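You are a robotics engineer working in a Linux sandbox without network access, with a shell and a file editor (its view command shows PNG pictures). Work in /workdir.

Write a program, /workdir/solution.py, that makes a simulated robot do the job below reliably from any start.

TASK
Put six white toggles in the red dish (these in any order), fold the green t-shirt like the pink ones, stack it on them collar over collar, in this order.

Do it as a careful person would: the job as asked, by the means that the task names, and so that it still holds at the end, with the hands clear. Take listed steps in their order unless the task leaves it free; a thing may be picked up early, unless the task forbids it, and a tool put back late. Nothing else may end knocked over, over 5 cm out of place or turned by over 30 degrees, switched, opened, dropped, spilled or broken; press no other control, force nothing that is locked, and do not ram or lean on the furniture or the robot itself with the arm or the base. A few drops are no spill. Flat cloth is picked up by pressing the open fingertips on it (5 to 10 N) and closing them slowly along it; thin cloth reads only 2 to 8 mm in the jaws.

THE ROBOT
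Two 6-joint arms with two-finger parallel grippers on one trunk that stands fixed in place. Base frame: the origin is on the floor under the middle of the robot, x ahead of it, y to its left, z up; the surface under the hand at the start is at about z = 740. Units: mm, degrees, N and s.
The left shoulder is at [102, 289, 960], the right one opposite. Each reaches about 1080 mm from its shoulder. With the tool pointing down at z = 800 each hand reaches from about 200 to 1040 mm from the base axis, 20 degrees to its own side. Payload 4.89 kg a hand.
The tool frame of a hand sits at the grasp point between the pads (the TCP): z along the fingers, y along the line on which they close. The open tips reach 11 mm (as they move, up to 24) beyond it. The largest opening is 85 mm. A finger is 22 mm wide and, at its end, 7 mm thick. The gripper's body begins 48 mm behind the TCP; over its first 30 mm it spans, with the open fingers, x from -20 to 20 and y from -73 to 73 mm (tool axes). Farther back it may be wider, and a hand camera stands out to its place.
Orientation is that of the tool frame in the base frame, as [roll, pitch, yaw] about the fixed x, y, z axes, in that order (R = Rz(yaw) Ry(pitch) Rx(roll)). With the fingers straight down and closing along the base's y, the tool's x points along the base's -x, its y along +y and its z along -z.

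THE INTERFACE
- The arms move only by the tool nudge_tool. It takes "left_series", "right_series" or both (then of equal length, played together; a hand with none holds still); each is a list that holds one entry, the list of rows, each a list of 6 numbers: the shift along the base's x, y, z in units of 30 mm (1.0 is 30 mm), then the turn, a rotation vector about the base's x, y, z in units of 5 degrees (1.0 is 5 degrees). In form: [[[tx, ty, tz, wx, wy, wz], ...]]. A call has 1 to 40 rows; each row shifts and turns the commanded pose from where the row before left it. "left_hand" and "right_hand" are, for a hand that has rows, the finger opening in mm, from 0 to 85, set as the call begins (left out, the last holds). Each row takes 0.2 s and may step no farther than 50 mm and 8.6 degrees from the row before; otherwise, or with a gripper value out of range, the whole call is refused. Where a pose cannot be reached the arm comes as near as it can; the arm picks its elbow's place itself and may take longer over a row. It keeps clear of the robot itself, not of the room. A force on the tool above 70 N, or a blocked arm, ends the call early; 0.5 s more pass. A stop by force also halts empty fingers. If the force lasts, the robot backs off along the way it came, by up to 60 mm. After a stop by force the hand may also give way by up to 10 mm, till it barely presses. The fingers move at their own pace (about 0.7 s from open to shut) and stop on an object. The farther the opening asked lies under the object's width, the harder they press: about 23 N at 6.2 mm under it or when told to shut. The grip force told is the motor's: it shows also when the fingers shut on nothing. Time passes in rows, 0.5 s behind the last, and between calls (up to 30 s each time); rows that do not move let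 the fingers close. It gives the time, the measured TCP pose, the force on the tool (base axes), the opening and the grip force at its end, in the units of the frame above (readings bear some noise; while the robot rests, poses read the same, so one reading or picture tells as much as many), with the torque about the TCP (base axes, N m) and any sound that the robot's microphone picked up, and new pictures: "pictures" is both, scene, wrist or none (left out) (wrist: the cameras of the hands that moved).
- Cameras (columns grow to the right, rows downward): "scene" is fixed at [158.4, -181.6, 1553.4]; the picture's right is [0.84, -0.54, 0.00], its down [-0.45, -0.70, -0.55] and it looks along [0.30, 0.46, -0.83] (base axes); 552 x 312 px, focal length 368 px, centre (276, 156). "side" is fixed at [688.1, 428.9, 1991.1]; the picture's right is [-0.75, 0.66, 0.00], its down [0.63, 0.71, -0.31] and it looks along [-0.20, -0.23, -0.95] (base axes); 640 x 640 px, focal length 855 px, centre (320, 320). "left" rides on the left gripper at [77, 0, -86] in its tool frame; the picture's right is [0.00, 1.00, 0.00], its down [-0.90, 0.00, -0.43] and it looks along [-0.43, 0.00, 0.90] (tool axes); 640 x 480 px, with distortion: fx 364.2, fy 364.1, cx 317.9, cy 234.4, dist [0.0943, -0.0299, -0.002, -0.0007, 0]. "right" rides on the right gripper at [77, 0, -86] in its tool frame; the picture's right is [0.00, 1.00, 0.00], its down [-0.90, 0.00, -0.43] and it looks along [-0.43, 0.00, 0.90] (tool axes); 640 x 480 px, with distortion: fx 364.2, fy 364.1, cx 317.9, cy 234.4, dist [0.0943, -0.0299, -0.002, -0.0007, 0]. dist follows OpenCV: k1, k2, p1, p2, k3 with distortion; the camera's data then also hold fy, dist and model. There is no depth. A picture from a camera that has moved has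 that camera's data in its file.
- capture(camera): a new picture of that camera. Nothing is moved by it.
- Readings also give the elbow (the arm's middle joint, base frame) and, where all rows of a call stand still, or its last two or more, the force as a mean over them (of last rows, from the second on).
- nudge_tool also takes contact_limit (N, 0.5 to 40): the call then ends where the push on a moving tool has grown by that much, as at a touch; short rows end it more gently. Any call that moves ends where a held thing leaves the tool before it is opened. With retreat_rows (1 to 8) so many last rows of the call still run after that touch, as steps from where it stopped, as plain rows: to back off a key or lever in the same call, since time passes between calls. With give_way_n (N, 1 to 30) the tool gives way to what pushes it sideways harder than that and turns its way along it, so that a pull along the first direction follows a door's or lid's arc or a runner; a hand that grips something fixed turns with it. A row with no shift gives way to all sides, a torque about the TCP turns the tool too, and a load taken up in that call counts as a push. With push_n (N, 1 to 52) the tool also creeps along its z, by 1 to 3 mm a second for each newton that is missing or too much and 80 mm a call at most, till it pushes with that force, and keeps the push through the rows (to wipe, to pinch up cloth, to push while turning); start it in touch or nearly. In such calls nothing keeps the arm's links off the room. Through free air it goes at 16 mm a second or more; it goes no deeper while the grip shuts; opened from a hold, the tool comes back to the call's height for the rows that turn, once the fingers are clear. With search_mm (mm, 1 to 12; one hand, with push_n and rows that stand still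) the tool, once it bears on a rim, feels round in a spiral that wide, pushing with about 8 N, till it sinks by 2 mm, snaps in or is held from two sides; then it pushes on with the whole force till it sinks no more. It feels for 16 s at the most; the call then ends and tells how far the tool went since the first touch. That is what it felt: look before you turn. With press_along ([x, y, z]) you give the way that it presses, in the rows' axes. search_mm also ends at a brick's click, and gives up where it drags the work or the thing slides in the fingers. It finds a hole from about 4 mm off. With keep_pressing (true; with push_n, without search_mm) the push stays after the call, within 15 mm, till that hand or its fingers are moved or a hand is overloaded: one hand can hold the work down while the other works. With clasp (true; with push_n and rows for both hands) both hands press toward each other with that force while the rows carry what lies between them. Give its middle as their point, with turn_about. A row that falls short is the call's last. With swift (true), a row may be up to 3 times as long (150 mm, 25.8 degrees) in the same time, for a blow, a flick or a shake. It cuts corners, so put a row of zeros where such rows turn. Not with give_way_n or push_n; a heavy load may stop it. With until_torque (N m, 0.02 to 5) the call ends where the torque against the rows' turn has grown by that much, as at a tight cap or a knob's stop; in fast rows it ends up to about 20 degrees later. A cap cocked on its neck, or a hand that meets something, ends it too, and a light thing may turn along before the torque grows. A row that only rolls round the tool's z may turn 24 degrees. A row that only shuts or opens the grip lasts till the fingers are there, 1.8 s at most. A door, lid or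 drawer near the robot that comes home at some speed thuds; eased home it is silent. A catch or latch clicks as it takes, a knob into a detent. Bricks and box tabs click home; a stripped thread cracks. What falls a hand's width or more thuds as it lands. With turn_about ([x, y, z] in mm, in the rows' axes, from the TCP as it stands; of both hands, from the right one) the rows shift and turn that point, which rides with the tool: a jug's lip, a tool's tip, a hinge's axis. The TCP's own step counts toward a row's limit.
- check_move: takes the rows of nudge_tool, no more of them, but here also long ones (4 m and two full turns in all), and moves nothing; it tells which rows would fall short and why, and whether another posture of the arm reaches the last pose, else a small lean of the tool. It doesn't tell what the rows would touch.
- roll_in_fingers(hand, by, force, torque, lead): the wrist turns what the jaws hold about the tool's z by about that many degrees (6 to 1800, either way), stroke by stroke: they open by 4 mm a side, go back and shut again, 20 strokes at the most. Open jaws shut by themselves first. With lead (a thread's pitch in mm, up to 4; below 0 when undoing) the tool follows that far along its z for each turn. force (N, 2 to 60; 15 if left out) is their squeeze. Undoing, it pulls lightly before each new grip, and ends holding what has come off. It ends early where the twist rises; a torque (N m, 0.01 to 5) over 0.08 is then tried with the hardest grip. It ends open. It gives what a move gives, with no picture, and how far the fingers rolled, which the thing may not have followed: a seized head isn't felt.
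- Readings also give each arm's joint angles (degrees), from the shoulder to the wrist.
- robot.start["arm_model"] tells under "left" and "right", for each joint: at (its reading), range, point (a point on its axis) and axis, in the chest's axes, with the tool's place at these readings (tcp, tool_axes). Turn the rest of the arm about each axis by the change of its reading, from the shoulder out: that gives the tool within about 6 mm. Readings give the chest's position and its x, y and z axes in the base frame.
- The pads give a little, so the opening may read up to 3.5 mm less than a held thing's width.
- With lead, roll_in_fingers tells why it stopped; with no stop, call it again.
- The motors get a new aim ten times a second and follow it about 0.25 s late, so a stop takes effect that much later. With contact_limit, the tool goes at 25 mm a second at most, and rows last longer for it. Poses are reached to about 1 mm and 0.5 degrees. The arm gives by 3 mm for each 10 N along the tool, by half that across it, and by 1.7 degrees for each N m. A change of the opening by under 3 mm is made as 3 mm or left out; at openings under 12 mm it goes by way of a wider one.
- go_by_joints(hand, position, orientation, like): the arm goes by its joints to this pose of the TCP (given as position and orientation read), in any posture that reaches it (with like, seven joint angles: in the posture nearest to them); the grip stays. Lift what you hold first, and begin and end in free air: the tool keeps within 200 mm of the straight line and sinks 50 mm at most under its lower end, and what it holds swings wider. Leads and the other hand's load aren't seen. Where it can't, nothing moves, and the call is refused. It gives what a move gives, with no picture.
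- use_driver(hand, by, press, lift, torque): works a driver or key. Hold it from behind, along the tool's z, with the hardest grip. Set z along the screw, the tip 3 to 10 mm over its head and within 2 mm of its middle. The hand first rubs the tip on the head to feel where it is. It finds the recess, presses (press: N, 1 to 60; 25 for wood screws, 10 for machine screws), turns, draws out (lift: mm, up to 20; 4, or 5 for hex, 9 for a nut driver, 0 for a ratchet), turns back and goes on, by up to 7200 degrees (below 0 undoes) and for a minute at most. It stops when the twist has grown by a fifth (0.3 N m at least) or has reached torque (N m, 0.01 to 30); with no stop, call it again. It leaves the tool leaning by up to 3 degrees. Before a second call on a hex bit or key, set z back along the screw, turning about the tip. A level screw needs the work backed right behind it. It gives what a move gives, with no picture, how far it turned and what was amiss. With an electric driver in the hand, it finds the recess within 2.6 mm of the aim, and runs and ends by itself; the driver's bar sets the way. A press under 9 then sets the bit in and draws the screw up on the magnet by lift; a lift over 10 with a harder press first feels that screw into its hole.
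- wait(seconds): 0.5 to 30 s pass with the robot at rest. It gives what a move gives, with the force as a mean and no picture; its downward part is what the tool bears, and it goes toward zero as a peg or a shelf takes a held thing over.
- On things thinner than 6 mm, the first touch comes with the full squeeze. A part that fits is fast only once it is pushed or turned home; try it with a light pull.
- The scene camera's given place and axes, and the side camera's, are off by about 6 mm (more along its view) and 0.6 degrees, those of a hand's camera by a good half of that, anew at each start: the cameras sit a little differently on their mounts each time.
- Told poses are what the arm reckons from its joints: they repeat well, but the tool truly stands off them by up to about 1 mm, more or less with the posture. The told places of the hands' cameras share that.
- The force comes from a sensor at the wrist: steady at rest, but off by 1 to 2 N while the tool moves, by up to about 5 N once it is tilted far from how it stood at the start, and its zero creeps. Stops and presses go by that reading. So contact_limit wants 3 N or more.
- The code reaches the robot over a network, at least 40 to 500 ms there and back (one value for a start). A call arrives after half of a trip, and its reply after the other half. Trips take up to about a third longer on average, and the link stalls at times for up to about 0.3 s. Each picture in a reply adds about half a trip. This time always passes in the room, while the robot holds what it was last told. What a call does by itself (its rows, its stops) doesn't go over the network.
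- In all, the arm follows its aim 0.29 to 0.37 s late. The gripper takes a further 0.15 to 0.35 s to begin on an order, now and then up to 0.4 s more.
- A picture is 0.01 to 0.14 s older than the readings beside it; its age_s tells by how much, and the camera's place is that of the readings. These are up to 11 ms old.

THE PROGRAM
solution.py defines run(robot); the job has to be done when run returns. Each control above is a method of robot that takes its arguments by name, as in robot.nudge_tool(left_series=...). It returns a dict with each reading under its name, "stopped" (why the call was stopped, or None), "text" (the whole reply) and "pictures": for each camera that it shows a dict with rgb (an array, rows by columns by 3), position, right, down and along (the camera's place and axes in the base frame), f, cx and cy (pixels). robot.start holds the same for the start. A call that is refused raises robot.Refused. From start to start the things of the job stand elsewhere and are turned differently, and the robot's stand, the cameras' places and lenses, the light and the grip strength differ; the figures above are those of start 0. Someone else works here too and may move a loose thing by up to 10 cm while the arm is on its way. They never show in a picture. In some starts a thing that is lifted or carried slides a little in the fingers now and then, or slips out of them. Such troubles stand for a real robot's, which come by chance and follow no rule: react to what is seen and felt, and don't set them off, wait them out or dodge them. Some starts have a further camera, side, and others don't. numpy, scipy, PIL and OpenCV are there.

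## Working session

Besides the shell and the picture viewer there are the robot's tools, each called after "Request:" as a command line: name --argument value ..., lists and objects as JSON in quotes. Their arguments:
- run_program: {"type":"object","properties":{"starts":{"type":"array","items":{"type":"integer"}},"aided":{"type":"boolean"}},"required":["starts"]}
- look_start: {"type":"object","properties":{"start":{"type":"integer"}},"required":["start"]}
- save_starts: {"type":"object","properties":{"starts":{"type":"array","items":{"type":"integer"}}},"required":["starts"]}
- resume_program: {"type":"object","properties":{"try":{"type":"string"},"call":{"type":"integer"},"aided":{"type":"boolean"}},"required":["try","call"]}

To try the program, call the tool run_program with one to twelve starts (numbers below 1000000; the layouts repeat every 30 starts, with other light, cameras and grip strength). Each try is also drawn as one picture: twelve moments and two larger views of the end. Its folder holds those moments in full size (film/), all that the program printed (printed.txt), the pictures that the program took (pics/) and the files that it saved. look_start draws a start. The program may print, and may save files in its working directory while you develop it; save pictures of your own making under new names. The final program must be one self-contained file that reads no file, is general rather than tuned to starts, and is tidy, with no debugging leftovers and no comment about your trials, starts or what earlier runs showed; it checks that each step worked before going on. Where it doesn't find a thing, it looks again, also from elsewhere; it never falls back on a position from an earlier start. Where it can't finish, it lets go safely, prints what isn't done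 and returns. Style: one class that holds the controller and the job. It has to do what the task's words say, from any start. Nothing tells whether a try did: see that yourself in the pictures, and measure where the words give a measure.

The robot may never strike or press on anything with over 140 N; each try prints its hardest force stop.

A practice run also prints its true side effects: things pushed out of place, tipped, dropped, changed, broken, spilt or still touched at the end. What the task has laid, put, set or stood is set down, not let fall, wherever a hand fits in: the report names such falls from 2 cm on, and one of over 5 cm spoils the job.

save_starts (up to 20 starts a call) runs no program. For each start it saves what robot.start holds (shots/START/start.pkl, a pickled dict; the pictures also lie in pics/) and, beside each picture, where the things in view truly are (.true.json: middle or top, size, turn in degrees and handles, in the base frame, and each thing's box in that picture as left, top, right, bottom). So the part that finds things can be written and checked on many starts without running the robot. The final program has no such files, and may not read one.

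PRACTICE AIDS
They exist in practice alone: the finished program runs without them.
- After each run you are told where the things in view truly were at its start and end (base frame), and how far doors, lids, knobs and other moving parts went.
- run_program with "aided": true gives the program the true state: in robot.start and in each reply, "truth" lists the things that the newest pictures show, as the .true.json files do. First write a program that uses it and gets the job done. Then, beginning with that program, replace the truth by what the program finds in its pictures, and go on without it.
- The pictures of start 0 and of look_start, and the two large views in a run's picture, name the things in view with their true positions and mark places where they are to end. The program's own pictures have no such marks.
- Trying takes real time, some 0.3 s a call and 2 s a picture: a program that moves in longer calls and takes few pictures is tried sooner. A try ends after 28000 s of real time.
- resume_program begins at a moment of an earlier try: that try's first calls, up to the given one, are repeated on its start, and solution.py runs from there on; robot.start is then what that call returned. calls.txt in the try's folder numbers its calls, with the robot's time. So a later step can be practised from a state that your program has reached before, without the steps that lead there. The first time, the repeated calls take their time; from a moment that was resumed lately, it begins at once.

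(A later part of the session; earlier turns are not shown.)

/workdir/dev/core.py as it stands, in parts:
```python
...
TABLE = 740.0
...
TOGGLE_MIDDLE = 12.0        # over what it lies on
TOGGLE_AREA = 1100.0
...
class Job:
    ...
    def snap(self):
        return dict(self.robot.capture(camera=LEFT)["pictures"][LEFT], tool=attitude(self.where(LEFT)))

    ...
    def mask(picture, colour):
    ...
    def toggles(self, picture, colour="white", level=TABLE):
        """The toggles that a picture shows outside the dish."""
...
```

```bash
cd /workdir/dev && ls -la && wc -l core.py && cat core.py
```

```text
total 148
drwxr-xr-x 2 agent agent  4096 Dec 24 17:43 .
drwxr-xr-x 7 agent agent  4096 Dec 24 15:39 ..
-rw-r--r-- 1 agent agent  1599 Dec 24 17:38 an1.py
-rw-r--r-- 1 agent agent  1829 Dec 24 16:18 calib.py
-rw-r--r-- 1 agent agent  1459 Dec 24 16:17 colstat.py
-rw-r--r-- 1 agent agent 33431 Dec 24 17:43 core.py
-rw-r--r-- 1 agent agent 25994 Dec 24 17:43 core_v1.py
-rw-r--r-- 1 agent agent  2176 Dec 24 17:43 devtail.py
-rw-r--r-- 1 agent agent  1079 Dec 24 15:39 e1.py
-rw-r--r-- 1 agent agent   911 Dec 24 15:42 e2.py
-rw-r--r-- 1 agent agent  1194 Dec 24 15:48 e3.py
-rw-r--r-- 1 agent agent  1593 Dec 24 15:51 e4.py
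-rw-r--r-- 1 agent agent  2429 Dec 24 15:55 e5.py
-rw-r--r-- 1 agent agent  1122 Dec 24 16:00 e6.py
-rw-r--r-- 1 agent agent  1903 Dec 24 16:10 e7.py
-rw-r--r-- 1 agent agent  3520 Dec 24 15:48 lib.py
-rw-r--r-- 1 agent agent   625 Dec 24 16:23 off.py
-rw-r--r-- 1 agent agent  1027 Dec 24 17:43 off2.py
-rw-r--r-- 1 agent agent  1050 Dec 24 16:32 show.py
-rw-r--r-- 1 agent agent   130 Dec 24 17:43 t1.py
-rw-r--r-- 1 agent agent  1303 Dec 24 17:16 t2.py
-rw-r--r-- 1 agent agent   386 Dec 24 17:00 tw.py
-rw-r--r-- 1 agent agent  2227 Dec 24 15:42 vis.py
655 core.py
"""Puts the toggles in the dish, folds the green T-shirt and stacks it on the pink ones.

The shirt lies on its front, collar away from the robot. Both hands fold its sides in and lay
its collar half on its hem half. The left hand then turns this packet round on the table, with
the open fingers pressed on it, and draws it by its edge onto the pile.

A hand's pose is [x, y, z, yaw, lean_x, lean_y]: the place of the shut fingertips (mm), the turn
about the vertical (0: the fingers close along y) and how far the fingers point along x and y
(degrees). Everything is measured with the left hand's camera.
"""
from collections import namedtuple

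import cv2
import numpy as np
from scipy.optimize import least_squares
from scipy.spatial.transform import Rotation

LEFT, RIGHT = "left", "right"
TABLE = 740.0

# The robot.
DOWN = Rotation.from_euler("y", 180, degrees=True)
TIP = 24.0                  # shut fingertips beyond the TCP
WRIST = 266.0               # from the fingertips back to the wrist's centre
CAMERA = np.array([77.0, 0.0, -86.0])
FINGER_MARKS = np.array([[-11.0, -44.2, 11.0], [-11.0, 44.2, 11.0], [8.6, 48.0, 11.0]])
PARK = np.array([420.0, -330.0, 1000.0, 0.0, 0.0, 0.0])

# Ranges of hue (degrees) and saturation (0 to 255), and the least brightness (of the median).
COLOURS = {
    "green": [((85, 185), (45, 255), 0.3)],
    "pink": [((-50, 8), (65, 150), 0.3)],
    "red": [((-15, 12), (160, 255), 0.3)],
    "table": [((32, 62), (95, 255), 0.3)],
    "colourful": [((-90, 270), (60, 255), 0.0)],
    "white": [((-90, 270), (0, 56), 0.9)],
    "shaded white": [((-90, 70), (0, 85), 0.7), ((70, 270), (0, 45), 0.7)],
}

# The things.
TOGGLES = 6
TOGGLE_MIDDLE = 12.0        # over what it lies on
TOGGLE_AREA = 1100.0
DISH_FLOOR, DISH_RIM = TABLE + 4, TABLE + 35
PILE_TOP = TABLE + 40

# Cloth is pinched at its edge, with one finger beside it and the other a bite's length on it.
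SIDE_OPENING = 42.0
SIDE_BITE = {LEFT: 25.0, RIGHT: 30.0}       # the left hand takes the cuff, the right one the hem
SIDE_ROUNDING = {LEFT: 9.0, RIGHT: 2.0}     # how far a side's edge ends up inside its fold line
SIDE_SWEEP = {LEFT: 55.0, RIGHT: 45.0}
SHOULDER_OPENING, SHOULDER_BITE, SHOULDER_INSET = 46.0, 36.0, 20.0
TOW_OPENING, TOW_BITE = 56.0, 42.0
TOW_LEAD = 27.0             # of the packet's edge over the fingertips, once it is let go
TOW_START = 275.0           # from the pile's middle to the packet's
TOW_PATH = ((246, 30), (196, 85), (136, 105), (86, 102), (41, 75), (11, 38), (0, 18))  # to go, height

Box = namedtuple("Box", "centre angle length width")
Toggle = namedtuple("Toggle", "centre angle pixel")


def unit(angle):
    return np.array([np.cos(np.radians(angle)), np.sin(np.radians(angle))])


def axes(angle):
    """The directions along an angle and to the left of it, as rows."""
    return np.array([unit(angle), unit(angle + 90)])


def wrap(angle, period=360.0, about=0.0):
    """The angle that equals this one, give or take periods, and lies nearest to `about`."""
    return about + (angle - about + period / 2) % period - period / 2


def pose(xy, z, yaw=0.0, lean=(0.0, 0.0)):
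    return np.array([xy[0], xy[1], z, yaw, lean[0], lean[1]], float)


def shifted(p, xy=(0.0, 0.0), z=0.0):
    return p + pose(xy, z)


def attitude(p):
    lean = Rotation.from_rotvec([p[5], -p[4], 0], degrees=True)
    return lean * Rotation.from_euler("z", p[3], degrees=True) * DOWN


class Job:
    def __init__(self, robot):
        self.robot = robot
        self.reading = robot.start
        self.shoulder = np.array(robot.start["arm_model"][LEFT]["point"][0][:2])
        self.camera_fix = np.zeros(6)       # shift and turn of the left camera, in the tool's axes
        self.wall = None                    # y of the table's left edge
        self.shirt = self.dish = self.pile = None
        self.undone = []

    # ------------------------------------------------------------------ moving

    def where(self, hand):
        turn = Rotation.from_euler("xyz", self.reading[hand + "_orientation"], degrees=True)
        fingers = turn.apply([0, 0, 1])
        lean = np.degrees(fingers[:2] / np.sinc(np.arccos(min(-fingers[2], 1)) / np.pi))
        p = pose((0, 0), 0, 0, lean)
        p[3] = -(attitude(p).inv() * turn).as_rotvec(degrees=True)[2]
        p[:3] = np.array(self.reading[hand + "_position"]) + TIP * fingers
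        return p

    def width(self, hand):
        return self.reading[hand + "_width"]

    def rows(self, paths, step, turn):
        """The rows that take the hands, in step with each other, through their lists of poses."""
        tracks = {hand: [self.where(hand)] for hand in paths}
        for goals in zip(*paths.values()):
            legs = [np.asarray(goal) - track[-1] for goal, track in zip(goals, tracks.values())]
            count = max(max(np.linalg.norm(leg[:3]) / step, np.linalg.norm(leg[3:]) / turn) for leg in legs)
            count = max(1, int(np.ceil(count)))
            for leg, track in zip(legs, tracks.values()):
                track.extend([track[-1] + leg * (i + 1) / count for i in range(count)])
        rows = {}
        for hand, track in tracks.items():
            turns = Rotation.concatenate([attitude(p) for p in track])
            tcp = np.array(track)[:, :3] - turns.apply([0, 0, TIP])
            spins = (turns[1:] * turns[:-1].inv()).as_rotvec(degrees=True)
            rows[hand] = np.hstack([np.diff(tcp, axis=0) / 30, spins / 5]).tolist()
        return rows

    def send(self, rows, opening=None, **options):
        """Plays rows, given per hand; returns why they ended early, or None."""
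        for first in range(0, len(next(iter(rows.values()))), 40):
            call = {hand + "_series": [r[first:first + 40]] for hand, r in rows.items()}
            if opening is not None:
                call.update({hand + "_hand": float(opening) for hand in rows})
            self.reading = self.robot.nudge_tool(**call, **options)
            if self.reading["stopped"]:
                return self.reading["stopped"]
            if "out of reach" in self.reading["text"]:
                return "a pose is out of reach"
        return None

    def move(self, paths, opening=None, step=45.0, turn=8.0, **options):
        return self.send(self.rows(paths, step, turn), opening, **options)

    def go(self, *path, **options):
        return self.move({LEFT: path}, **options)

    def hold(self, hands, opening=None, rows=1, **options):
        return self.send({hand: [[0.0] * 6] * rows for hand in hands}, opening, **options)

    def rise(self, hands, height, step=45.0):
        return self.move({hand: [shifted(self.where(hand), z=height)] for hand in hands}, step=step)

    def route(self, goals, height):
        """Paths to poses: straight up, across at no less than a height, and down."""
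        paths = {}
        for hand, goal in goals.items():
            up, over = self.where(hand), np.array(goal, float)
            up[2], over[2] = max(up[2], height), max(over[2], height)
            across = [up + (over - up) * f for f in (0, 0.25, 0.5, 0.75, 1)]
            paths[hand] = [self.off_wall(p) if hand == LEFT else p for p in across] + [goal]
        return paths

    def travel(self, goals, height, opening=None):
        stopped = self.move(self.route(goals, height), opening)
        if stopped:
            raise RuntimeError(stopped)

    def reachable(self, goals):
        rows = self.rows(self.route(goals, TABLE + 90), 300, 45)
        return "short" not in self.robot.check_move(**{hand + "_series": [r] for hand, r in rows.items()})["text"]

    def forearm(self, p):
        """Where the left forearm ends with the hand at a pose."""
        fingers = attitude(p).apply([0, 0, 1])
        wrist = p[:3] - WRIST * fingers
        out = wrist[:2] - self.shoulder
        pan = np.arctan2(out[1], out[0]) + np.arcsin(min(133.3 / np.linalg.norm(out), 1))
        side = np.array([-np.sin(pan), np.cos(pan), 0])
        back = np.cross(side, fingers)
        return wrist + 99.7 * back / np.linalg.norm(back) + 127 * side

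    def off_wall(self, p):
        """The pose, leaning as far as keeps the left forearm off the wall and off its shoulder."""
        p = np.array(p, float)
        for _ in range(90):
            end = self.forearm(p)
            if self.wall is not None and end[1] > self.wall - 75:
                p[5] += 1
            elif np.linalg.norm(end - [*self.shoulder, 960]) < 175:
                p[4] -= 1
            else:
                break
        return p

    def press(self, hands, force):
        """Lowers hands that stand just over cloth until they press on it."""
        for _ in range(8):
            self.hold(hands, rows=3, push_n=force)
            if all(self.reading[hand + "_contact_force"][2] > 0.6 * force for hand in hands):
                return
        raise RuntimeError("the fingers found nothing to press on")

    def pinch(self, goals, opening, force=6.0):
        """Pinches up cloth at poses. Unless every hand has some, all let go again."""
        self.travel(goals, TABLE + 90, opening)
        self.press(goals, force)
        self.hold(goals, 0, rows=3, push_n=force)
        if len(self.holding(goals)) == len(goals):
            return True
        self.rise(goals, 5)
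        self.hold(goals, 30)
        self.rise(goals, 50, step=15)
        return False

    def holding(self, hands):
        return [hand for hand in hands if self.width(hand) > 0.7]

    def carry(self, paths, step):
        """Takes pinched cloth along paths; a hand that loses it rises clear and stays behind."""
        while paths and self.move(paths, step=step):
            kept = self.holding(paths)
            if len(kept) == len(paths):
                raise RuntimeError(self.reading["stopped"] or "a pose is out of reach")
            hand = next(iter(paths))
            done = int(np.argmin([np.linalg.norm((p - self.where(hand))[:3]) for p in paths[hand]]))
            self.rise([hand for hand in paths if hand not in kept], 40)
            paths = {hand: paths[hand][done:] for hand in kept}
        return list(paths)

    # ------------------------------------------------------------------ seeing

    def snap(self):
        return dict(self.robot.capture(camera=LEFT)["pictures"][LEFT], tool=attitude(self.where(LEFT)))

    def look(self, xy, height, yaw=0.0, back=13.0, opening=85.0):
        """A picture from a height over a point of the table, with the right hand parked."""
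        p = pose((0, 0), 0, yaw, -back * unit(yaw))
        p[:3] = np.array([*xy, TABLE + height]) - attitude(p).apply(CAMERA - [0, 0, TIP])
        goals = {LEFT: self.off_wall(p)}
        if np.linalg.norm((self.where(RIGHT) - PARK)[:3]) > 20:
            goals[RIGHT] = PARK
        self.move(self.route(goals, TABLE + 110), opening)
        return self.snap()

    def rays(self, picture, pixels):
        """The camera's place and the directions of pixels."""
        lens = np.array([[picture["f"], 0, picture["cx"]],
                         [0, picture.get("fy", picture["f"]), picture["cy"]], [0, 0, 1]])
        flat = cv2.undistortPoints(np.asarray(pixels, float).reshape(-1, 1, 2), lens,
                                   np.asarray(picture.get("dist", np.zeros(5)), float))[:, 0]
        rays = flat[:, :1] * picture["right"] + flat[:, 1:] * picture["down"] + picture["along"]
        if "tool" not in picture:
            return picture["position"], rays
        shift, turn = picture["tool"].apply(self.camera_fix.reshape(2, 3))
        return picture["position"] + shift, Rotation.from_rotvec(turn, degrees=True).apply(rays)

    def on_level(self, picture, pixels, z):
        if not len(pixels):
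            return np.zeros((0, 2))
        origin, rays = self.rays(picture, pixels)
        return (origin + rays * (z - origin[2]) / np.minimum(rays[:, 2:], -0.05))[:, :2]

    @staticmethod
    def mask(picture, colour):
        hsv = cv2.cvtColor(cv2.GaussianBlur(picture["rgb"], (0, 0), 0.9), cv2.COLOR_RGB2HSV_FULL)
        hue, saturation, value = wrap(hsv[..., 0] * 360.0 / 256, 360, 90), hsv[..., 1], hsv[..., 2]
        found = np.zeros(hue.shape, np.uint8)
        for hues, saturations, brightness in COLOURS[colour]:
            found |= ((hue >= hues[0]) & (hue <= hues[1]) & (value > brightness * np.median(value))
                      & (saturation >= saturations[0]) & (saturation <= saturations[1]))
        return cv2.morphologyEx(found, cv2.MORPH_OPEN, np.ones((3, 3)))

    def contours(self, picture, colour):
        found, _ = cv2.findContours(self.mask(picture, colour), cv2.RETR_EXTERNAL, cv2.CHAIN_APPROX_NONE)
        return [contour[:, 0] for contour in found if len(contour) > 15]

    def outlines(self, picture, colour, z, least):
        """The outlines, on a level, of the patches of a colour with a least area; largest first."""
        found = [self.on_level(picture, contour, z) for contour in self.contours(picture, colour)]
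        return sorted((o for o in found if self.area(o) > least), key=self.area, reverse=True)

    def points(self, picture, colour, z):
        """Where, on a level, every fourth pixel of a colour lies."""
        return self.on_level(picture, 2 * np.argwhere(self.mask(picture, colour)[::2, ::2])[:, ::-1], z)

    @staticmethod
    def area(outline):
        return cv2.contourArea(outline.astype(np.float32))

    @staticmethod
    def box(outline, about=0.0):
        """The box round an outline along its straight edges; its angle is the one near `about`."""
        chords = np.roll(outline, max(3, len(outline) // 40), axis=0) - outline
        lengths, angles = np.linalg.norm(chords, axis=1), np.degrees(np.arctan2(chords[:, 1], chords[:, 0]))
        trials = about + np.arange(-45, 45, 0.25)
        votes = np.exp(-0.5 * (wrap(angles[None] - trials[:, None], 90) / 7) ** 2) @ lengths
< truncated lines 325-406 >
...ntre - self.shirt.centre) < 620:
                return box
        return None

    def measure(self, box, colour, z, height, **options):
        """A thing's box, and the picture, from straight over it; it is followed if it was moved."""
        for _ in range(3):
            views = [(box.centre + (0, 20), height, -90), (box.centre - (0, 100), 560, -90, 25)]
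            outline, picture = self.find(colour, z, 5000, views, **options)
            box, before = self.box(outline), box
            if np.linalg.norm(box.centre - before.centre) < 12:
                break
        return box, picture

    def see_shirt(self, height=520, z=TABLE + 3):
        views = [(self.shirt.centre - (0.1 * height, 0), height), (self.shirt.centre - (80, 0), height + 100)]
        outline, _ = self.find("green", z, 12000, views)
        self.shirt = self.box(outline)
        return outline

    # ------------------------------------------------------------------ toggles

    def toggles(self, picture, colour="white", level=TABLE):
        """The toggles that a picture shows outside the dish."""
        colourful, found = self.mask(picture, "colourful"), []
        for contour in self.contours(picture, colour):
            middle = contour.mean(axis=0)
            around = np.clip(middle + 1.6 * (contour - middle), 0, np.array(colourful.shape[::-1]) - 1).astype(int)
            count = round(self.area(self.on_level(picture, contour, level + TOGGLE_MIDDLE)) / TOGGLE_AREA + 0.1)
            if not 1 <= count <= 3 or colourful[around[:, 1], around[:, 0]].mean() < 0.6:
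                continue
            filled = cv2.fillPoly(np.zeros_like(colourful), [contour], 1)
            pixels = np.argwhere(filled)[:, ::-1]
            points = self.on_level(picture, pixels, level + TOGGLE_MIDDLE)
            _, labels, _ = cv2.kmeans(points.astype(np.float32), count, None, (cv2.TERM_CRITERIA_MAX_ITER, 20, 0),
                                      3, cv2.KMEANS_PP_CENTERS)
            for part in labels.T == np.arange(count)[:, None]:
                spread, ways = np.linalg.eigh(np.cov(points[part].T))
                if 3.5 < np.sqrt(spread[0]) and 8 < np.sqrt(spread[1]) < 18:
                    angle = np.degrees(np.arctan2(ways[1, 1], ways[0, 1]))
                    found.append(Toggle(points[part].mean(axis=0), angle, pixels[part].mean(axis=0)))
        return [toggle for toggle in found if self.is_loose(toggle.centre)]

    def is_loose(self, xy):
        if self.dish and (self.inside(self.dish, xy) or xy[1] > self.wall):
            return False
        return np.linalg.norm(xy - self.shirt.centre) < 650 and xy[1] > self.shirt.centre[1] - 400

    def see_dish(self, **options):
        """Measures the dish; returns how many toggles it holds and the hand's pose at a free place."""
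        dish, picture = self.measure(self.dish, "red", DISH_RIM, 300, **options)
        if dish.length < dish.width:
            dish = Box(dish.centre, dish.angle + 90, dish.width, dish.length)
        self.dish, level = dish, DISH_FLOOR + TOGGLE_MIDDLE
        count = sum(max(1, round(self.area(o) / TOGGLE_AREA)) for o in self.outlines(picture, "shaded white", level, 450)
                    if self.inside(dish, o, 5).all())
        white, yaw = self.points(picture, "white", level), wrap(dish.angle + 90, 180, 20)
        places = [dish.centre + np.array([a, b]) @ axes(dish.angle) for a in (-40, 40, 0) for b in (-25, 25)]
        taken = [self.inside(Box(place, dish.angle, 30, 40), white).sum() for place in places]
        return count, self.off_wall(pose(places[int(np.argmin(np.maximum(taken, 30)))], DISH_FLOOR + 2, yaw))

    def dish_moved(self):
        """Whether the table shows where the dish was."""
        picture = self.snap()
        return self.inside(self.dish, self.points(picture, "table", DISH_RIM), -9).sum() > 150

    def pick_toggle(self, toggle, lengthwise):
        level = PILE_TOP if self.inside(self.pile, toggle.centre) else TABLE
        turn, opening = (90, 70) if lengthwise else (0, 50)
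        for _ in range(3):
            above = self.off_wall(pose(toggle.centre, level + 70, wrap(toggle.angle + turn, 180, 10)))
            self.travel({LEFT: above}, TABLE + 70, opening)
            near = self.toggles(self.snap(), "shaded white", level)
            if not near:
                return False
            toggle = min(near, key=lambda t: np.linalg.norm(t.centre - above[:2]))
            if np.linalg.norm(toggle.centre - above[:2]) < 12:
                break
        else:
            return False
        grip = self.off_wall(pose(toggle.centre, level + 5, wrap(toggle.angle + turn, 180, above[3])))
        grip[2] += opening / 2 * abs(attitude(grip).apply([0, 1, 0])[2])
        self.go(shifted(grip, z=28))
        self.go(grip, step=5, contact_limit=6)
        if self.where(LEFT)[2] < grip[2] + 5:
            self.hold([LEFT], 0)
            if self.width(LEFT) > 12:
                return True
            self.hold([LEFT], opening)
        self.rise([LEFT], 60)
        return False

    def place_toggle(self, place):
        """Takes the held toggle low over the table to a place in the dish and sets it down."""
        for tries_left in (3, 2, 1, 0):
            place = shifted(place, z=22 * np.sin(np.radians(np.linalg.norm(place[4:]))))
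            up, over = self.where(LEFT), shifted(place, z=DISH_RIM + 10 - DISH_FLOOR)
            up[2] = max(DISH_RIM + 12, up[2] + 15)
            self.go(*[self.off_wall(up + (over - up) * f) for f in np.linspace(0, 1, 6)])
            if self.width(LEFT) < 12:
                return
            if not (tries_left and self.dish_moved()):
                self.go(place, step=5, contact_limit=4)
                if not tries_left or self.where(LEFT)[2] < place[2] + 14:
                    break
            place = self.see_dish(opening=None)[1]
        self.hold([LEFT], max(self.width(LEFT), 20) + 7)
        back = self.where(LEFT)
        back[:3] -= attitude(back).apply([0, 0, 55])
        self.go(back)

    def clear_toggles(self):
        """Puts loose toggles in the dish till it holds them all; tells whether it does."""
        failures = 0
        for _ in range(TOGGLES + 10):
            count, place = self.see_dish()
            centre = self.shirt.centre
            views = [(centre - (50, 0), 520)]
            if count < TOGGLES:
                views += [(self.dish.centre - (50, 130), 480, -90), (centre + (150, 0), 450), (centre - (0, 100), 450, -90),
                          (self.pile.centre - (0, 40), 450, -90, 25), (centre - (50, 0), 380, 60)]
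            loose = next(filter(None, (self.toggles(self.look(*view)) for view in views)), None)
            if not loose:
                return count >= TOGGLES
            loose.sort(key=lambda toggle: np.linalg.norm(toggle.centre - self.dish.centre))
            if self.pick_toggle(loose[failures % len(loose)], lengthwise=failures % 3 == 2):
                failures = 0
                self.place_toggle(place)
            else:
                failures += 1
        raise RuntimeError("a toggle could not be picked up")

    # ------------------------------------------------------------------ folding

    def room_needed(self):
        """How far the shirt has to go to the right for both arms to reach every place of the folds."""
        frame, yaw = axes(self.shirt.angle), self.shirt.angle
        ahead, aside = self.shirt.length / 2, self.shirt.width / 2
        stations = [((ahead / 2, aside, 0), (-ahead, aside * 2 / 3, 0)),
                    ((ahead, 68, -90), (ahead, -68, 90)), ((-ahead, 68, -90), (-ahead, -68, 90))]
        for drag in range(0, 180, 20):
            middle = self.shirt.centre + (25 - drag) * frame[1]
            if all(self.reachable({hand: pose(middle + np.array([u, v]) @ frame, TABLE, yaw + turn)
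                                   for hand, (u, v, turn) in zip((LEFT, RIGHT), station)}) for station in stations):
                return drag
        raise RuntimeError("the arms cannot reach the shirt")

    def fold_side(self, side, width, drag=0.0):
        """Folds a side (-1 right, 1 left) in till the body has a width, after a drag outward."""
        for attempt in range(5):
            outline = self.see_shirt()
            up, out = axes(self.shirt.angle) * [[1], [side]]
            u, v = outline @ up, outline @ out
            hem = np.percentile(u, 2)
            body = (u > hem + 15) & (u < hem + 180)
            edge = np.percentile(v[body], 25) + width
            cuff = np.argsort(np.where(u > hem + 200, v, -np.inf))[-4:]
            ends = {LEFT: (u[cuff].mean() + 2, v[cuff].mean()), RIGHT: (hem + 15, np.percentile(v[u < hem + 60], 92))}
            ends = {hand: end for hand, end in ends.items() if end[1] - edge > 35}
            if not ends:
                return
            deeper = 4 * attempt
            opening = SIDE_OPENING + deeper
            held = {hand: b - SIDE_BITE[hand] - deeper for hand, (_, b) in ends.items()}
            goals = {hand: pose(ends[hand][0] * up + (held[hand] + opening / 2) * out, TABLE + 4, self.shirt.angle,
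                                -1.5 * out) for hand in ends}
            if not self.pinch(goals, opening):
                continue
            if drag:
                goals = {hand: shifted(goal, drag * out) for hand, goal in goals.items()}
                self.carry({hand: [shifted(goal, (10 - drag) * out, 12), shifted(goal, z=12)]
                            for hand, goal in goals.items()}, 15)
                self.shirt, drag = self.shirt._replace(centre=self.shirt.centre + drag * out), 0.0
            paths = {}
            for hand in self.holding(goals):
                radius = max(held[hand] - edge - SIDE_ROUNDING[hand], 10)
                last = 15 if hand == RIGHT else 17 + 2 * side
                paths[hand] = [shifted(goals[hand], (np.cos(t) - 1) * radius * out, 0.85 * radius * np.sin(t) + last * t / np.pi)
                               for t in np.linspace(0, np.pi, 21)[1:]]
            hands = self.carry(paths, 25)
            if hands:
                self.hold(hands, 24)
                self.move({hand: [shifted(paths[hand][-1], -SIDE_SWEEP[hand] * out)] for hand in hands}, step=8)
        raise RuntimeError("a side of the shirt could not be folded in")

    def fold_half(self):
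        """Lays the collar half on the hem half, with a hand at each shoulder."""
        for attempt in range(4):
            outline = self.see_shirt(z=TABLE + 6)
            if self.shirt.length < 1.3 * self.pile.length:
                return
            up, across = axes(self.shirt.angle)
            u, v = ((outline - self.shirt.centre) @ axes(self.shirt.angle).T).T
            hem, top, opening = np.percentile(u, 2), u.max(), SHOULDER_OPENING + 5 * attempt
            goals, paths = {}, {}
            for hand, side in ((LEFT, 1), (RIGHT, -1)):
                aside = max(np.percentile(side * v[u > top - 80], 85) - SHOULDER_INSET, 64)
                held = u[abs(side * v - aside) < 6].max() - SHOULDER_BITE - 5 * attempt
                xy = self.shirt.centre + (held + opening / 2) * up + side * aside * across
                goals[hand] = pose(xy, TABLE + 7, self.shirt.angle - 90 * side, -3 * up)
                radius = held - (hem + top) / 2 + 9
                paths[hand] = [shifted(goals[hand], (np.cos(t) - 1) * radius * up, 0.75 * radius * np.sin(t) + 18 * t / np.pi)
                               for t in np.linspace(0, np.pi, 27)[1:]]
            hands = self.pinch(goals, opening) and self.carry(paths, 45)
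            if hands:
                self.hold(hands, 24)
                self.move({hand: [shifted(paths[hand][-1], z=7), shifted(paths[hand][-1], -50 * up, 12)] for hand in hands},
                          step=8)
        raise RuntimeError("the shirt could not be folded in half")

    def fold(self):
        outline = self.see_shirt()
        u, v = (outline @ axes(self.shirt.angle).T).T
        body = np.ptp(np.percentile(v[(u > u.min() + 25) & (u < u.min() + 180)], [25, 75]))
        self.fold_side(-1, (body + self.pile.width) / 2, self.room_needed())
        self.fold_side(1, self.pile.width)
        self.fold_half()

    # ------------------------------------------------------------------ stacking

    def slide(self, shift, turn):
        """Presses the open fingers on the packet and slides and turns it on the table."""
        self.travel({LEFT: pose(self.shirt.centre, TABLE + 1, -turn / 2)}, TABLE + 70, 80)
        self.press([LEFT], 5)
        start, change = self.where(LEFT), pose(shift, 0, 1.02 * turn)
        off_edge = (30.0 if abs(turn) > 45 else 0.0, 0.0)
        self.go(*[shifted(start + change * f, off_edge) for f in (0.2, 0.8)], start + change, step=12, turn=7, push_n=5)
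        self.rise([LEFT], 60)
        self.shirt = self.shirt._replace(centre=self.shirt.centre + shift)

    def line_up(self, turn):
        """Brings the packet beside the pile and square with it, after a turn."""
        for _ in range(5):
            self.pile, _ = self.measure(self.pile, "pink", PILE_TOP - 10, 370)
            self.see_shirt(330, TABLE + 12)
            shift = self.pile.centre - TOW_START * unit(self.pile.angle + 90) - self.shirt.centre
            turn += self.pile.angle - self.shirt.angle
            if np.linalg.norm(shift) < 10 and abs(turn) < 3.5:
                return
            self.slide(shift, turn)
            turn = 0.0
        raise RuntimeError("the folded shirt could not be lined up with the pile")

    def tow(self):
        """Draws the packet by its left edge onto the pile: high enough to leave the pile in place,
        and low enough for its other edge to stay supported, so that the fold there keeps."""
        packet, pile = self.shirt, self.pile
        ahead = unit(pile.angle + 90)
        xy = packet.centre + (packet.width / 2 - TOW_BITE + TOW_OPENING / 2) * ahead
        if not self.pinch({LEFT: pose(xy, TABLE + 6, packet.angle)}, TOW_OPENING, 8.0):
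            return False
        end = pile.centre + (packet.width / 2 - TOW_LEAD) * ahead
        path = [self.off_wall(pose(end - to_go * ahead, PILE_TOP + min(height, packet.width - 82), pile.angle))
                for to_go, height in TOW_PATH]
        if not self.carry({LEFT: path}, 14):
            return False
        self.go(shifted(self.where(LEFT), z=-22), step=3, contact_limit=3)
        self.hold([LEFT], 30)
        self.rise([LEFT], 60, step=10)
        return True

    def stack(self):
        self.line_up(180.0)
        for _ in range(3):
            if self.tow():
                break
            self.line_up(0.0)
        self.shirt, _ = self.measure(self.pile, "green", PILE_TOP + 10, 370)

    # ------------------------------------------------------------------ the job

    def do(self):
        self.survey()
        self.clear_toggles()
        self.fold()
        self.stack()
```

```bash
cd /workdir/dev && cat devtail.py t1.py t2.py show.py off2.py
```

```text
import os, traceback
_LOG = open('log.txt', 'w')
def say(*a):
    print(*[np.round(x, 1).tolist() if isinstance(x, (np.ndarray, float, np.floating)) else x for x in a], file=_LOG, flush=True)
def bx(b): return None if b is None else [np.round(b.centre,1).tolist()]+[round(float(x),1) for x in b[1:]]
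class DevJob(Job):
    def send(self, rows, opening=None, **options):
        r = super().send(rows, opening, **options)
        t = self.reading
        say(' ', t['clock'], len(next(iter(rows.values()))), opening, options or '', *[x for h in rows for x in (h[0], self.where(h), 'F', t[h+'_contact_force'][2], 'w', t[h+'_width'], t[h+'_gripper_force'])], 'TOUCH' if r and 'as much as was asked' in r else 'STOP ' + r[:200] if r else '')
        if r == 'a pose is out of reach': say([l for l in t['text'].split('\n') if 'reach' in l])
        return r
    def snap(self):
        rep = self.robot.capture(camera=LEFT); self.truth = rep.get('truth') or []
        return dict(rep["pictures"][LEFT], tool=attitude(self.where(LEFT)))
    def tell(self):
        for t in self.truth:
            if 'green' in str(t.get('name', t)): say('TRUE', {k: v for k, v in t.items() if k not in ('box', 'name', 'boxes')})
    def see_shirt(self, *a, **k):
        o = super().see_shirt(*a, **k); say('SHIRT', bx(self.shirt), 'area', round(self.area(o))); self.tell(); return o
    def see_dish(self, **k):
        o = super().see_dish(**k); say('DISH', bx(self.dish), o[0]); return o
    def measure(self, box, colour, *a, **k):
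        o = super().measure(box, colour, *a, **k)
        if colour != 'red': say('MEAS', colour, bx(o[0]))
        if colour == 'green': self.tell()
        return o
    def survey(self):
        super().survey(); say('SURVEY', np.round(self.camera_fix, 2).tolist(), self.wall, bx(self.shirt), bx(self.dish), bx(self.pile))
    def toggles(self, p, *a):
        t = super().toggles(p, *a); say('TOG', [(np.round(c).tolist(), round(a)) for c, a, _ in t]); return t
    def room_needed(self):
        r = super().room_needed(); say('DRAG', r); return r
    def dish_moved(self):
        r = super().dish_moved()
        if r: say('DISHMOVED')
        return r
def run(robot):
    j = DevJob(robot)
    try: j.do()
    except Exception as e: say('TROUBLE', traceback.format_exc()); print(e)
import os
RUN = int(os.path.basename(os.getcwd())[:3]); START = int(os.getcwd().split('start')[-1])
P105 = ((246, 30), (196, 85), (136, 105), (86, 102), (41, 75), (11, 38), (0, 18))
V = [dict(TOW_PATH=P105), dict(TOW_OPEN=74., TOW_BITE=60., TOW_SLACK=40.)]
def run(robot):
    robot.start.setdefault('arm_model', {'left': {'point': [[60, 420, 0]]}, 'right': {'point': [[60, -420, 0]]}})
    j = DevJob(robot); j.WATCH = True
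    if START == 30:
        robot.capture(camera='right')
        j.move({h: [shifted(j.where(h), (0, 10), 35)] for h in (LEFT, RIGHT)}, step=10); robot.capture(camera='right'); robot.capture(camera='left')
        return
    if START == 48:
        j.edge = 784.4
        j.travel({LEFT: pose((581.5, 506.2), 744, 1.5), RIGHT: pose((294.9, 421.3), 744, 1.5)}, 830, 34); say(j.reading['text'])
        say(robot.check_move(left_series=[[[0, 0, -1, 0, 0, 0]] * 3], right_series=[[[0, 0, -1, 0, 0, 0]] * 3])['text'])
        robot.capture(camera='scene')
        return
    j.camera_shift = np.array([1.1, 0.2, 1.6]); j.edge = 586.0
    j.shirt = Box(np.array([496, 118.8]), 1.2, 191, 191); j.pile = Box(np.array([505.9, 441.2]), 4.8, 189, 178)
    v = V[RUN % 2]; say(v)
    for k in v: setattr(j, k, v[k])
    try: j.stack()
    except Trouble as e: say('TROUBLE', e); print(e)
import sys, glob, os
from vis import *
# usage: show.py RUN[:start] cols scale first_pic_number [last] ; contact sheet of the run's pictures
def rundir(a):
    r,_,s=a.partition(':')
    return sorted(glob.glob(f'/workdir/runs/{int(r):03d}_*' + (f'start{s}' if s else '')))[0]
def pics(a):
    fs=sorted(glob.glob(rundir(a)+'/pics/*.png'),key=lambda f:int(os.path.basename(f).split('_')[0]))
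    return [f for f in fs if not os.path.basename(f).startswith('000')]
if __name__=='__main__':
    cols=int(sys.argv[2]); sc=float(sys.argv[3]); sel=sys.argv[4] if len(sys.argv)>4 else ':'
    ims=[]
    for a in sys.argv[1].split(','):
        fs=pics(a)
        fs=eval(f'fs[{sel}]') if ':' in sel else [fs[int(i)] for i in sel.split(',')]
        for f in fs:
            b=os.path.basename(f)[:-4]; c=load(f)
            im=np.ascontiguousarray(cv2.resize(c['rgb'][:,:,::-1],None,fx=sc,fy=sc,interpolation=cv2.INTER_AREA))
            cv2.putText(im,a+' '+b,(5,18),0,.5,(0,255,255),1); ims.append(im)
    sheet(ims,cols,'/tmp/m1.png'); print(len(ims))
from vis import *
from show import *
from core import *
import time
J=Job.__new__(Job); J.camera_fix=np.zeros(6); J.dish=None
for r in ('10:0','10:14','14:44','14:49','14:42','14:48','14:30','14:46'):
    fs=[f for f in pics(r) if 'left' in f]
    c=load(fs[0]); J.shirt=J.box(J.outlines(c,'green',740,30000)[0]); t0=time.time()
    print(r,[(t.centre.round().tolist(),round(t.angle)) for t in J.toggles(c)], round(time.time()-t0,2))
    near=[f for f in fs if load(f)['position'][2]<940][:6]
    print('   near',[len(J.toggles(load(f),'shaded white')) for f in near],[round(J.area(o)) for f in near[:3] for o in J.outlines(load(f),'shaded white',752,500)[:1]],[round(J.area(o)) for o in J.outlines(c,'white',752,400) if J.area(o)<3000])
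    dish=[f for f in fs if abs(load(f)['position'][2]-1040)<9]
    out=[]
    for f in dish[:7]:
        c=load(f); d=J.box(J.outlines(c,'red',775,5000)[0]); out.append([round(J.area(o)) for o in J.outlines(c,'shaded white',756,450) if J.inside(d,o,5).all()])
    print('   dish',out[-1])
```

```bash
cd /workdir/dev && sed -n 280,375p core.py; cat vis.py
```

```text
        """The outlines, on a level, of the patches of a colour with a least area; largest first."""
        found = [self.on_level(picture, contour, z) for contour in self.contours(picture, colour)]
        return sorted((o for o in found if self.area(o) > least), key=self.area, reverse=True)

    def points(self, picture, colour, z):
        """Where, on a level, every fourth pixel of a colour lies."""
        return self.on_level(picture, 2 * np.argwhere(self.mask(picture, colour)[::2, ::2])[:, ::-1], z)

    @staticmethod
    def area(outline):
        return cv2.contourArea(outline.astype(np.float32))

    @staticmethod
    def box(outline, about=0.0):
        """The box round an outline along its straight edges; its angle is the one near `about`."""
        chords = np.roll(outline, max(3, len(outline) // 40), axis=0) - outline
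        lengths, angles = np.linalg.norm(chords, axis=1), np.degrees(np.arctan2(chords[:, 1], chords[:, 0]))
        trials = about + np.arange(-45, 45, 0.25)
        votes = np.exp(-0.5 * (wrap(angles[None] - trials[:, None], 90) / 7) ** 2) @ lengths
        angle = trials[np.argmax(votes)]
        low, high = np.percentile(outline @ axes(angle).T, [2, 98], axis=0)
        return Box((low + high) / 2 @ axes(angle), angle, *(high - low))

    @staticmethod
    def inside(box, points, margin=0.0):
        off = abs((points - box.centre) @ axes(box.angle).T)
        return np.all(off < np.array([box.length, box.width]) / 2 + margin, axis=-1)

    def find(self, colour, z, least, views, **options):
        """The largest outline of a colour, and the picture, from the first view that shows it."""
        for view in views:
            picture = self.look(*view, **options)
            found = self.outlines(picture, colour, z, least)
            if found:
                return found[0], picture
        raise RuntimeError(f"nothing {colour} was found")

    @staticmethod
    def fingertips(picture):
        """Pixels on the inner faces of the open fingers and on their end, or None."""
        rgb = cv2.GaussianBlur(picture["rgb"], (0, 0), 0.8).astype(int)
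        dark = (np.ptp(rgb, axis=2) < 26) & (rgb.max(axis=2) < 125)
        dark = cv2.morphologyEx(dark.astype(np.uint8), cv2.MORPH_OPEN, np.ones((5, 5)))
        inner, tops = [], []
        for first, pick in ((130, np.max), (390, np.min)):
            count, labels, stats, _ = cv2.connectedComponentsWithStats(dark[260:390, first:first + 120])
            if count < 2:
                return None
            rows, columns = np.nonzero(labels == 1 + np.argmax(stats[1:, cv2.CC_STAT_AREA]))
            inner.append((pick(columns) + first, rows.min() + 295))
            tops.append(rows.min() + 260)
        if min(tops) <= 262 or abs(tops[0] - tops[1]) > 8:
            return None
        return inner + [(inner[1][0] + 25, np.mean(tops))]

    def calibrate(self, first, second):
        """Corrects the camera's place and aim by the fingertips and by toggles seen from two sides."""
        tips = [(picture, self.fingertips(picture)) for picture in (first, second)]
        tips = [(picture, pixels) for picture, pixels in tips if pixels]
        others = self.toggles(second)
        pairs = np.array([(a.pixel, b.pixel) for a in self.toggles(first) for b in others
                          if np.linalg.norm(a.centre - b.centre) < 28]).reshape(-1, 2, 2)

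        def misses(fix):
            self.camera_fix = fix
            found = [fix / [5, 5, 5, 0.5, 0.5, 0.3]]
            for picture, pixels in tips:
                view = np.array([picture["right"], picture["down"], picture["along"]])
                marks = picture["tool"].apply(FINGER_MARKS - CAMERA - fix[:3]) @ view.T
                seen = self.rays(picture, pixels)[1] @ view.T
                off = marks[:, :2] / marks[:, 2:] - seen[:, :2] / seen[:, 2:]
                found.append(picture["f"] * off[[0, 1, 2], [0, 0, 1]])
            level = TABLE + TOGGLE_MIDDLE
            found.append((self.on_level(first, pairs[:, 0], level) - self.on_level(second, pairs[:, 1], level)).ravel())
            return np.concatenate(found)

        self.camera_fix = least_squares(misses, np.zeros(6), loss="soft_l1", f_scale=2).x

    def survey(self):
        """Finds the shirt, the wall behind the table's left edge, the dish and the pile."""
        seen = [o for p in self.robot.start["pictures"].values() for o in self.outlines(p, "green", TABLE, 15000)]
        guesses = [self.box(max(seen, key=self.area)).centre] if seen else []
        guesses += [self.where(LEFT)[:2] + offset for offset in ((0, -250), (150, -350), (-50, -450))]
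        outline, picture = self.find("green", TABLE, 30000, [(g - (50, 0), 520) for g in guesses])
        self.shirt = self.box(outline)
        self.calibrate(picture, self.look(self.shirt.centre - (30, -40), 520, -90))
        for offset in ((70, 250), (150, 280), (0, 280), (100, 150)):
            picture = self.look(self.shirt.centre + offset, 520, -90, 25)
            tables = self.outlines(picture, "table", TABLE, 5000)
            if tables:
                self.wall = np.percentile(np.vstack(tables)[:, 1], 97)
            self.dish = self.dish or self.spot(picture, "red", DISH_RIM)
            self.pile = self.pile or self.spot(picture, "pink", PILE_TOP - 10)
            if self.wall and self.dish and self.pile:
                return
        raise RuntimeError("the dish, the pile or the table's edge was not found")
import numpy as np, cv2, json, pickle, glob
def load(png):
    c = json.load(open(png[:-4]+'.json')); c = {k:(np.array(v) if isinstance(v,list) else v) for k,v in c.items()}
    c['rgb'] = cv2.imread(png)[:,:,::-1].copy(); return c
def project(c, P):
    d = np.asarray(P,float) - c['position']
    z = d @ c['along']; zz=np.where(z>1,z,np.nan); x = d @ c['right']/zz; y = d @ c['down']/zz
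    if 'dist' in c:
        k1,k2,p1,p2,k3 = c['dist']; r2 = x*x+y*y
        r2=np.where(r2<1.8,r2,np.nan)
        g = 1+k1*r2+k2*r2*r2+k3*r2**3
        x, y = x*g+2*p1*x*y+p2*(r2+2*x*x), y*g+p1*(r2+2*y*y)+2*p2*x*y
    return np.stack([c['f']*x+c['cx'], c.get('fy',c['f'])*y+c['cy']], -1)
def ray(c, uv):
    uv=np.asarray(uv,float).reshape(-1,1,2)
    K=np.array([[c['f'],0,c['cx']],[0,c.get('fy',c['f']),c['cy']],[0,0,1]])
    n=cv2.undistortPoints(uv,K,np.array(c.get('dist',np.zeros(5)),float)).reshape(-1,2)
    return n[:,:1]*c['right']+n[:,1:]*c['down']+c['along']
def hit(c, uv, z):
    d=ray(c,uv); return c['position']+d*((z-c['position'][2])/d[:,2:3])
def ortho(c, x0, x1, y0, y1, z=742, res=1.0, grid=50):
    """image: up = +x, left = +y"""
    X, Y = np.meshgrid(np.arange(x1, x0, -res), np.arange(y1, y0, -res), indexing='ij')
    uv = np.nan_to_num(project(c, np.stack([X, Y, np.full_like(X, z,dtype=float)], -1)),nan=-9).astype(np.float32)
    im = cv2.remap(c['rgb'][:,:,::-1].copy(), uv[...,0], uv[...,1], cv2.INTER_CUBIC)
    if grid:
        for x in range(int(np.ceil(x0/grid))*grid, int(x1), grid):
            cv2.putText(im, str(x), (0,int((x1-x)/res)+3), 0, .35, (255,255,255))
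            for y in range(int(np.ceil(y0/grid))*grid, int(y1), grid):
                cv2.circle(im, (int((y1-y)/res), int((x1-x)/res)), 1, (255,255,255), -1)
        for y in range(int(np.ceil(y0/grid))*grid, int(y1), grid):
            cv2.putText(im, str(y), (int((y1-y)/res)-10,10), 0, .35, (255,255,255))
    return im
def sheet(ims, cols, out):
    h=max(i.shape[0] for i in ims); w=max(i.shape[1] for i in ims)
    ims=[cv2.copyMakeBorder(i,0,h-i.shape[0],0,w-i.shape[1],0) for i in ims]
    while len(ims)%cols: ims.append(ims[0]*0)
    cv2.imwrite(out,np.vstack([np.hstack(ims[r:r+cols]) for r in range(0,len(ims),cols)]))
```

View /workdir/start0/pics/000_side.png

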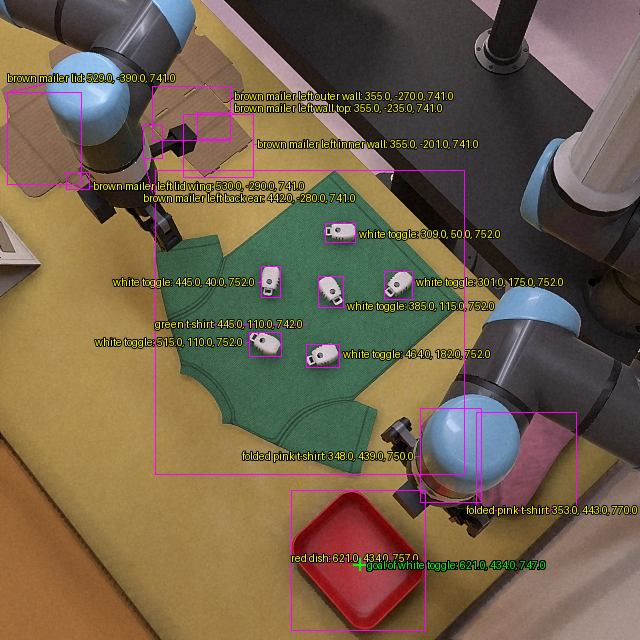

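```bash
cd /workdir/dev && sed -n 375,385p core.py && python - <<'E'
import re
s=open('core.py').read()
s=s.replace('''TOGGLE_AREA = 1100.0
''','''TOGGLE_AREA = 1100.0        # as it shows from above; from close by, its sides add a fifth
''')
s=s.replace('''    def toggles(self, picture, colour="white", level=TABLE):
        """The toggles that a picture shows outside the dish."""
        colourful, found = self.mask(picture, "colourful"), []
''','''    def toggles(self, picture, close=False, level=TABLE):
        """The toggles that a picture shows outside the dish."""
        colour, area = ("shaded white", 1.2 * TOGGLE_AREA) if close else ("white", TOGGLE_AREA)
        colourful, found = self.mask(picture, "colourful"), []
''')
s=s.replace("level + TOGGLE_MIDDLE)) / TOGGLE_AREA + 0.1)","level + TOGGLE_MIDDLE)) / area + 0.05)")
s=s.replace('self.toggles(self.snap(), "shaded white", level)','self.toggles(self.snap(), True, level)')
open('core.py','w').write(s)
E
cat core.py devtail.py t1.py > ../solution.py; cat t1.py; python -c "import ast;ast.parse(open('/workdir/solution.py').read())"
```

```text
        raise RuntimeError("the dish, the pile or the table's edge was not found")

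    def spot(self, picture, colour, z):
        """The box of a thing of a colour, about a hand long, on the table near the shirt."""
        for box in map(self.box, self.outlines(picture, colour, z, 8000)):
            if max(box.length, box.width) < 260 and np.linalg.norm(box.centre - self.shirt.centre) < 620:
                return box
        return None

    def measure(self, box, colour, z, height, **options):
        """A thing's box, and the picture, from straight over it; it is followed if it was moved."""
def run(robot):
    j = DevJob(robot)
    try: j.do()
    except Exception as e: say('TROUBLE', traceback.format_exc()); print(e)
```

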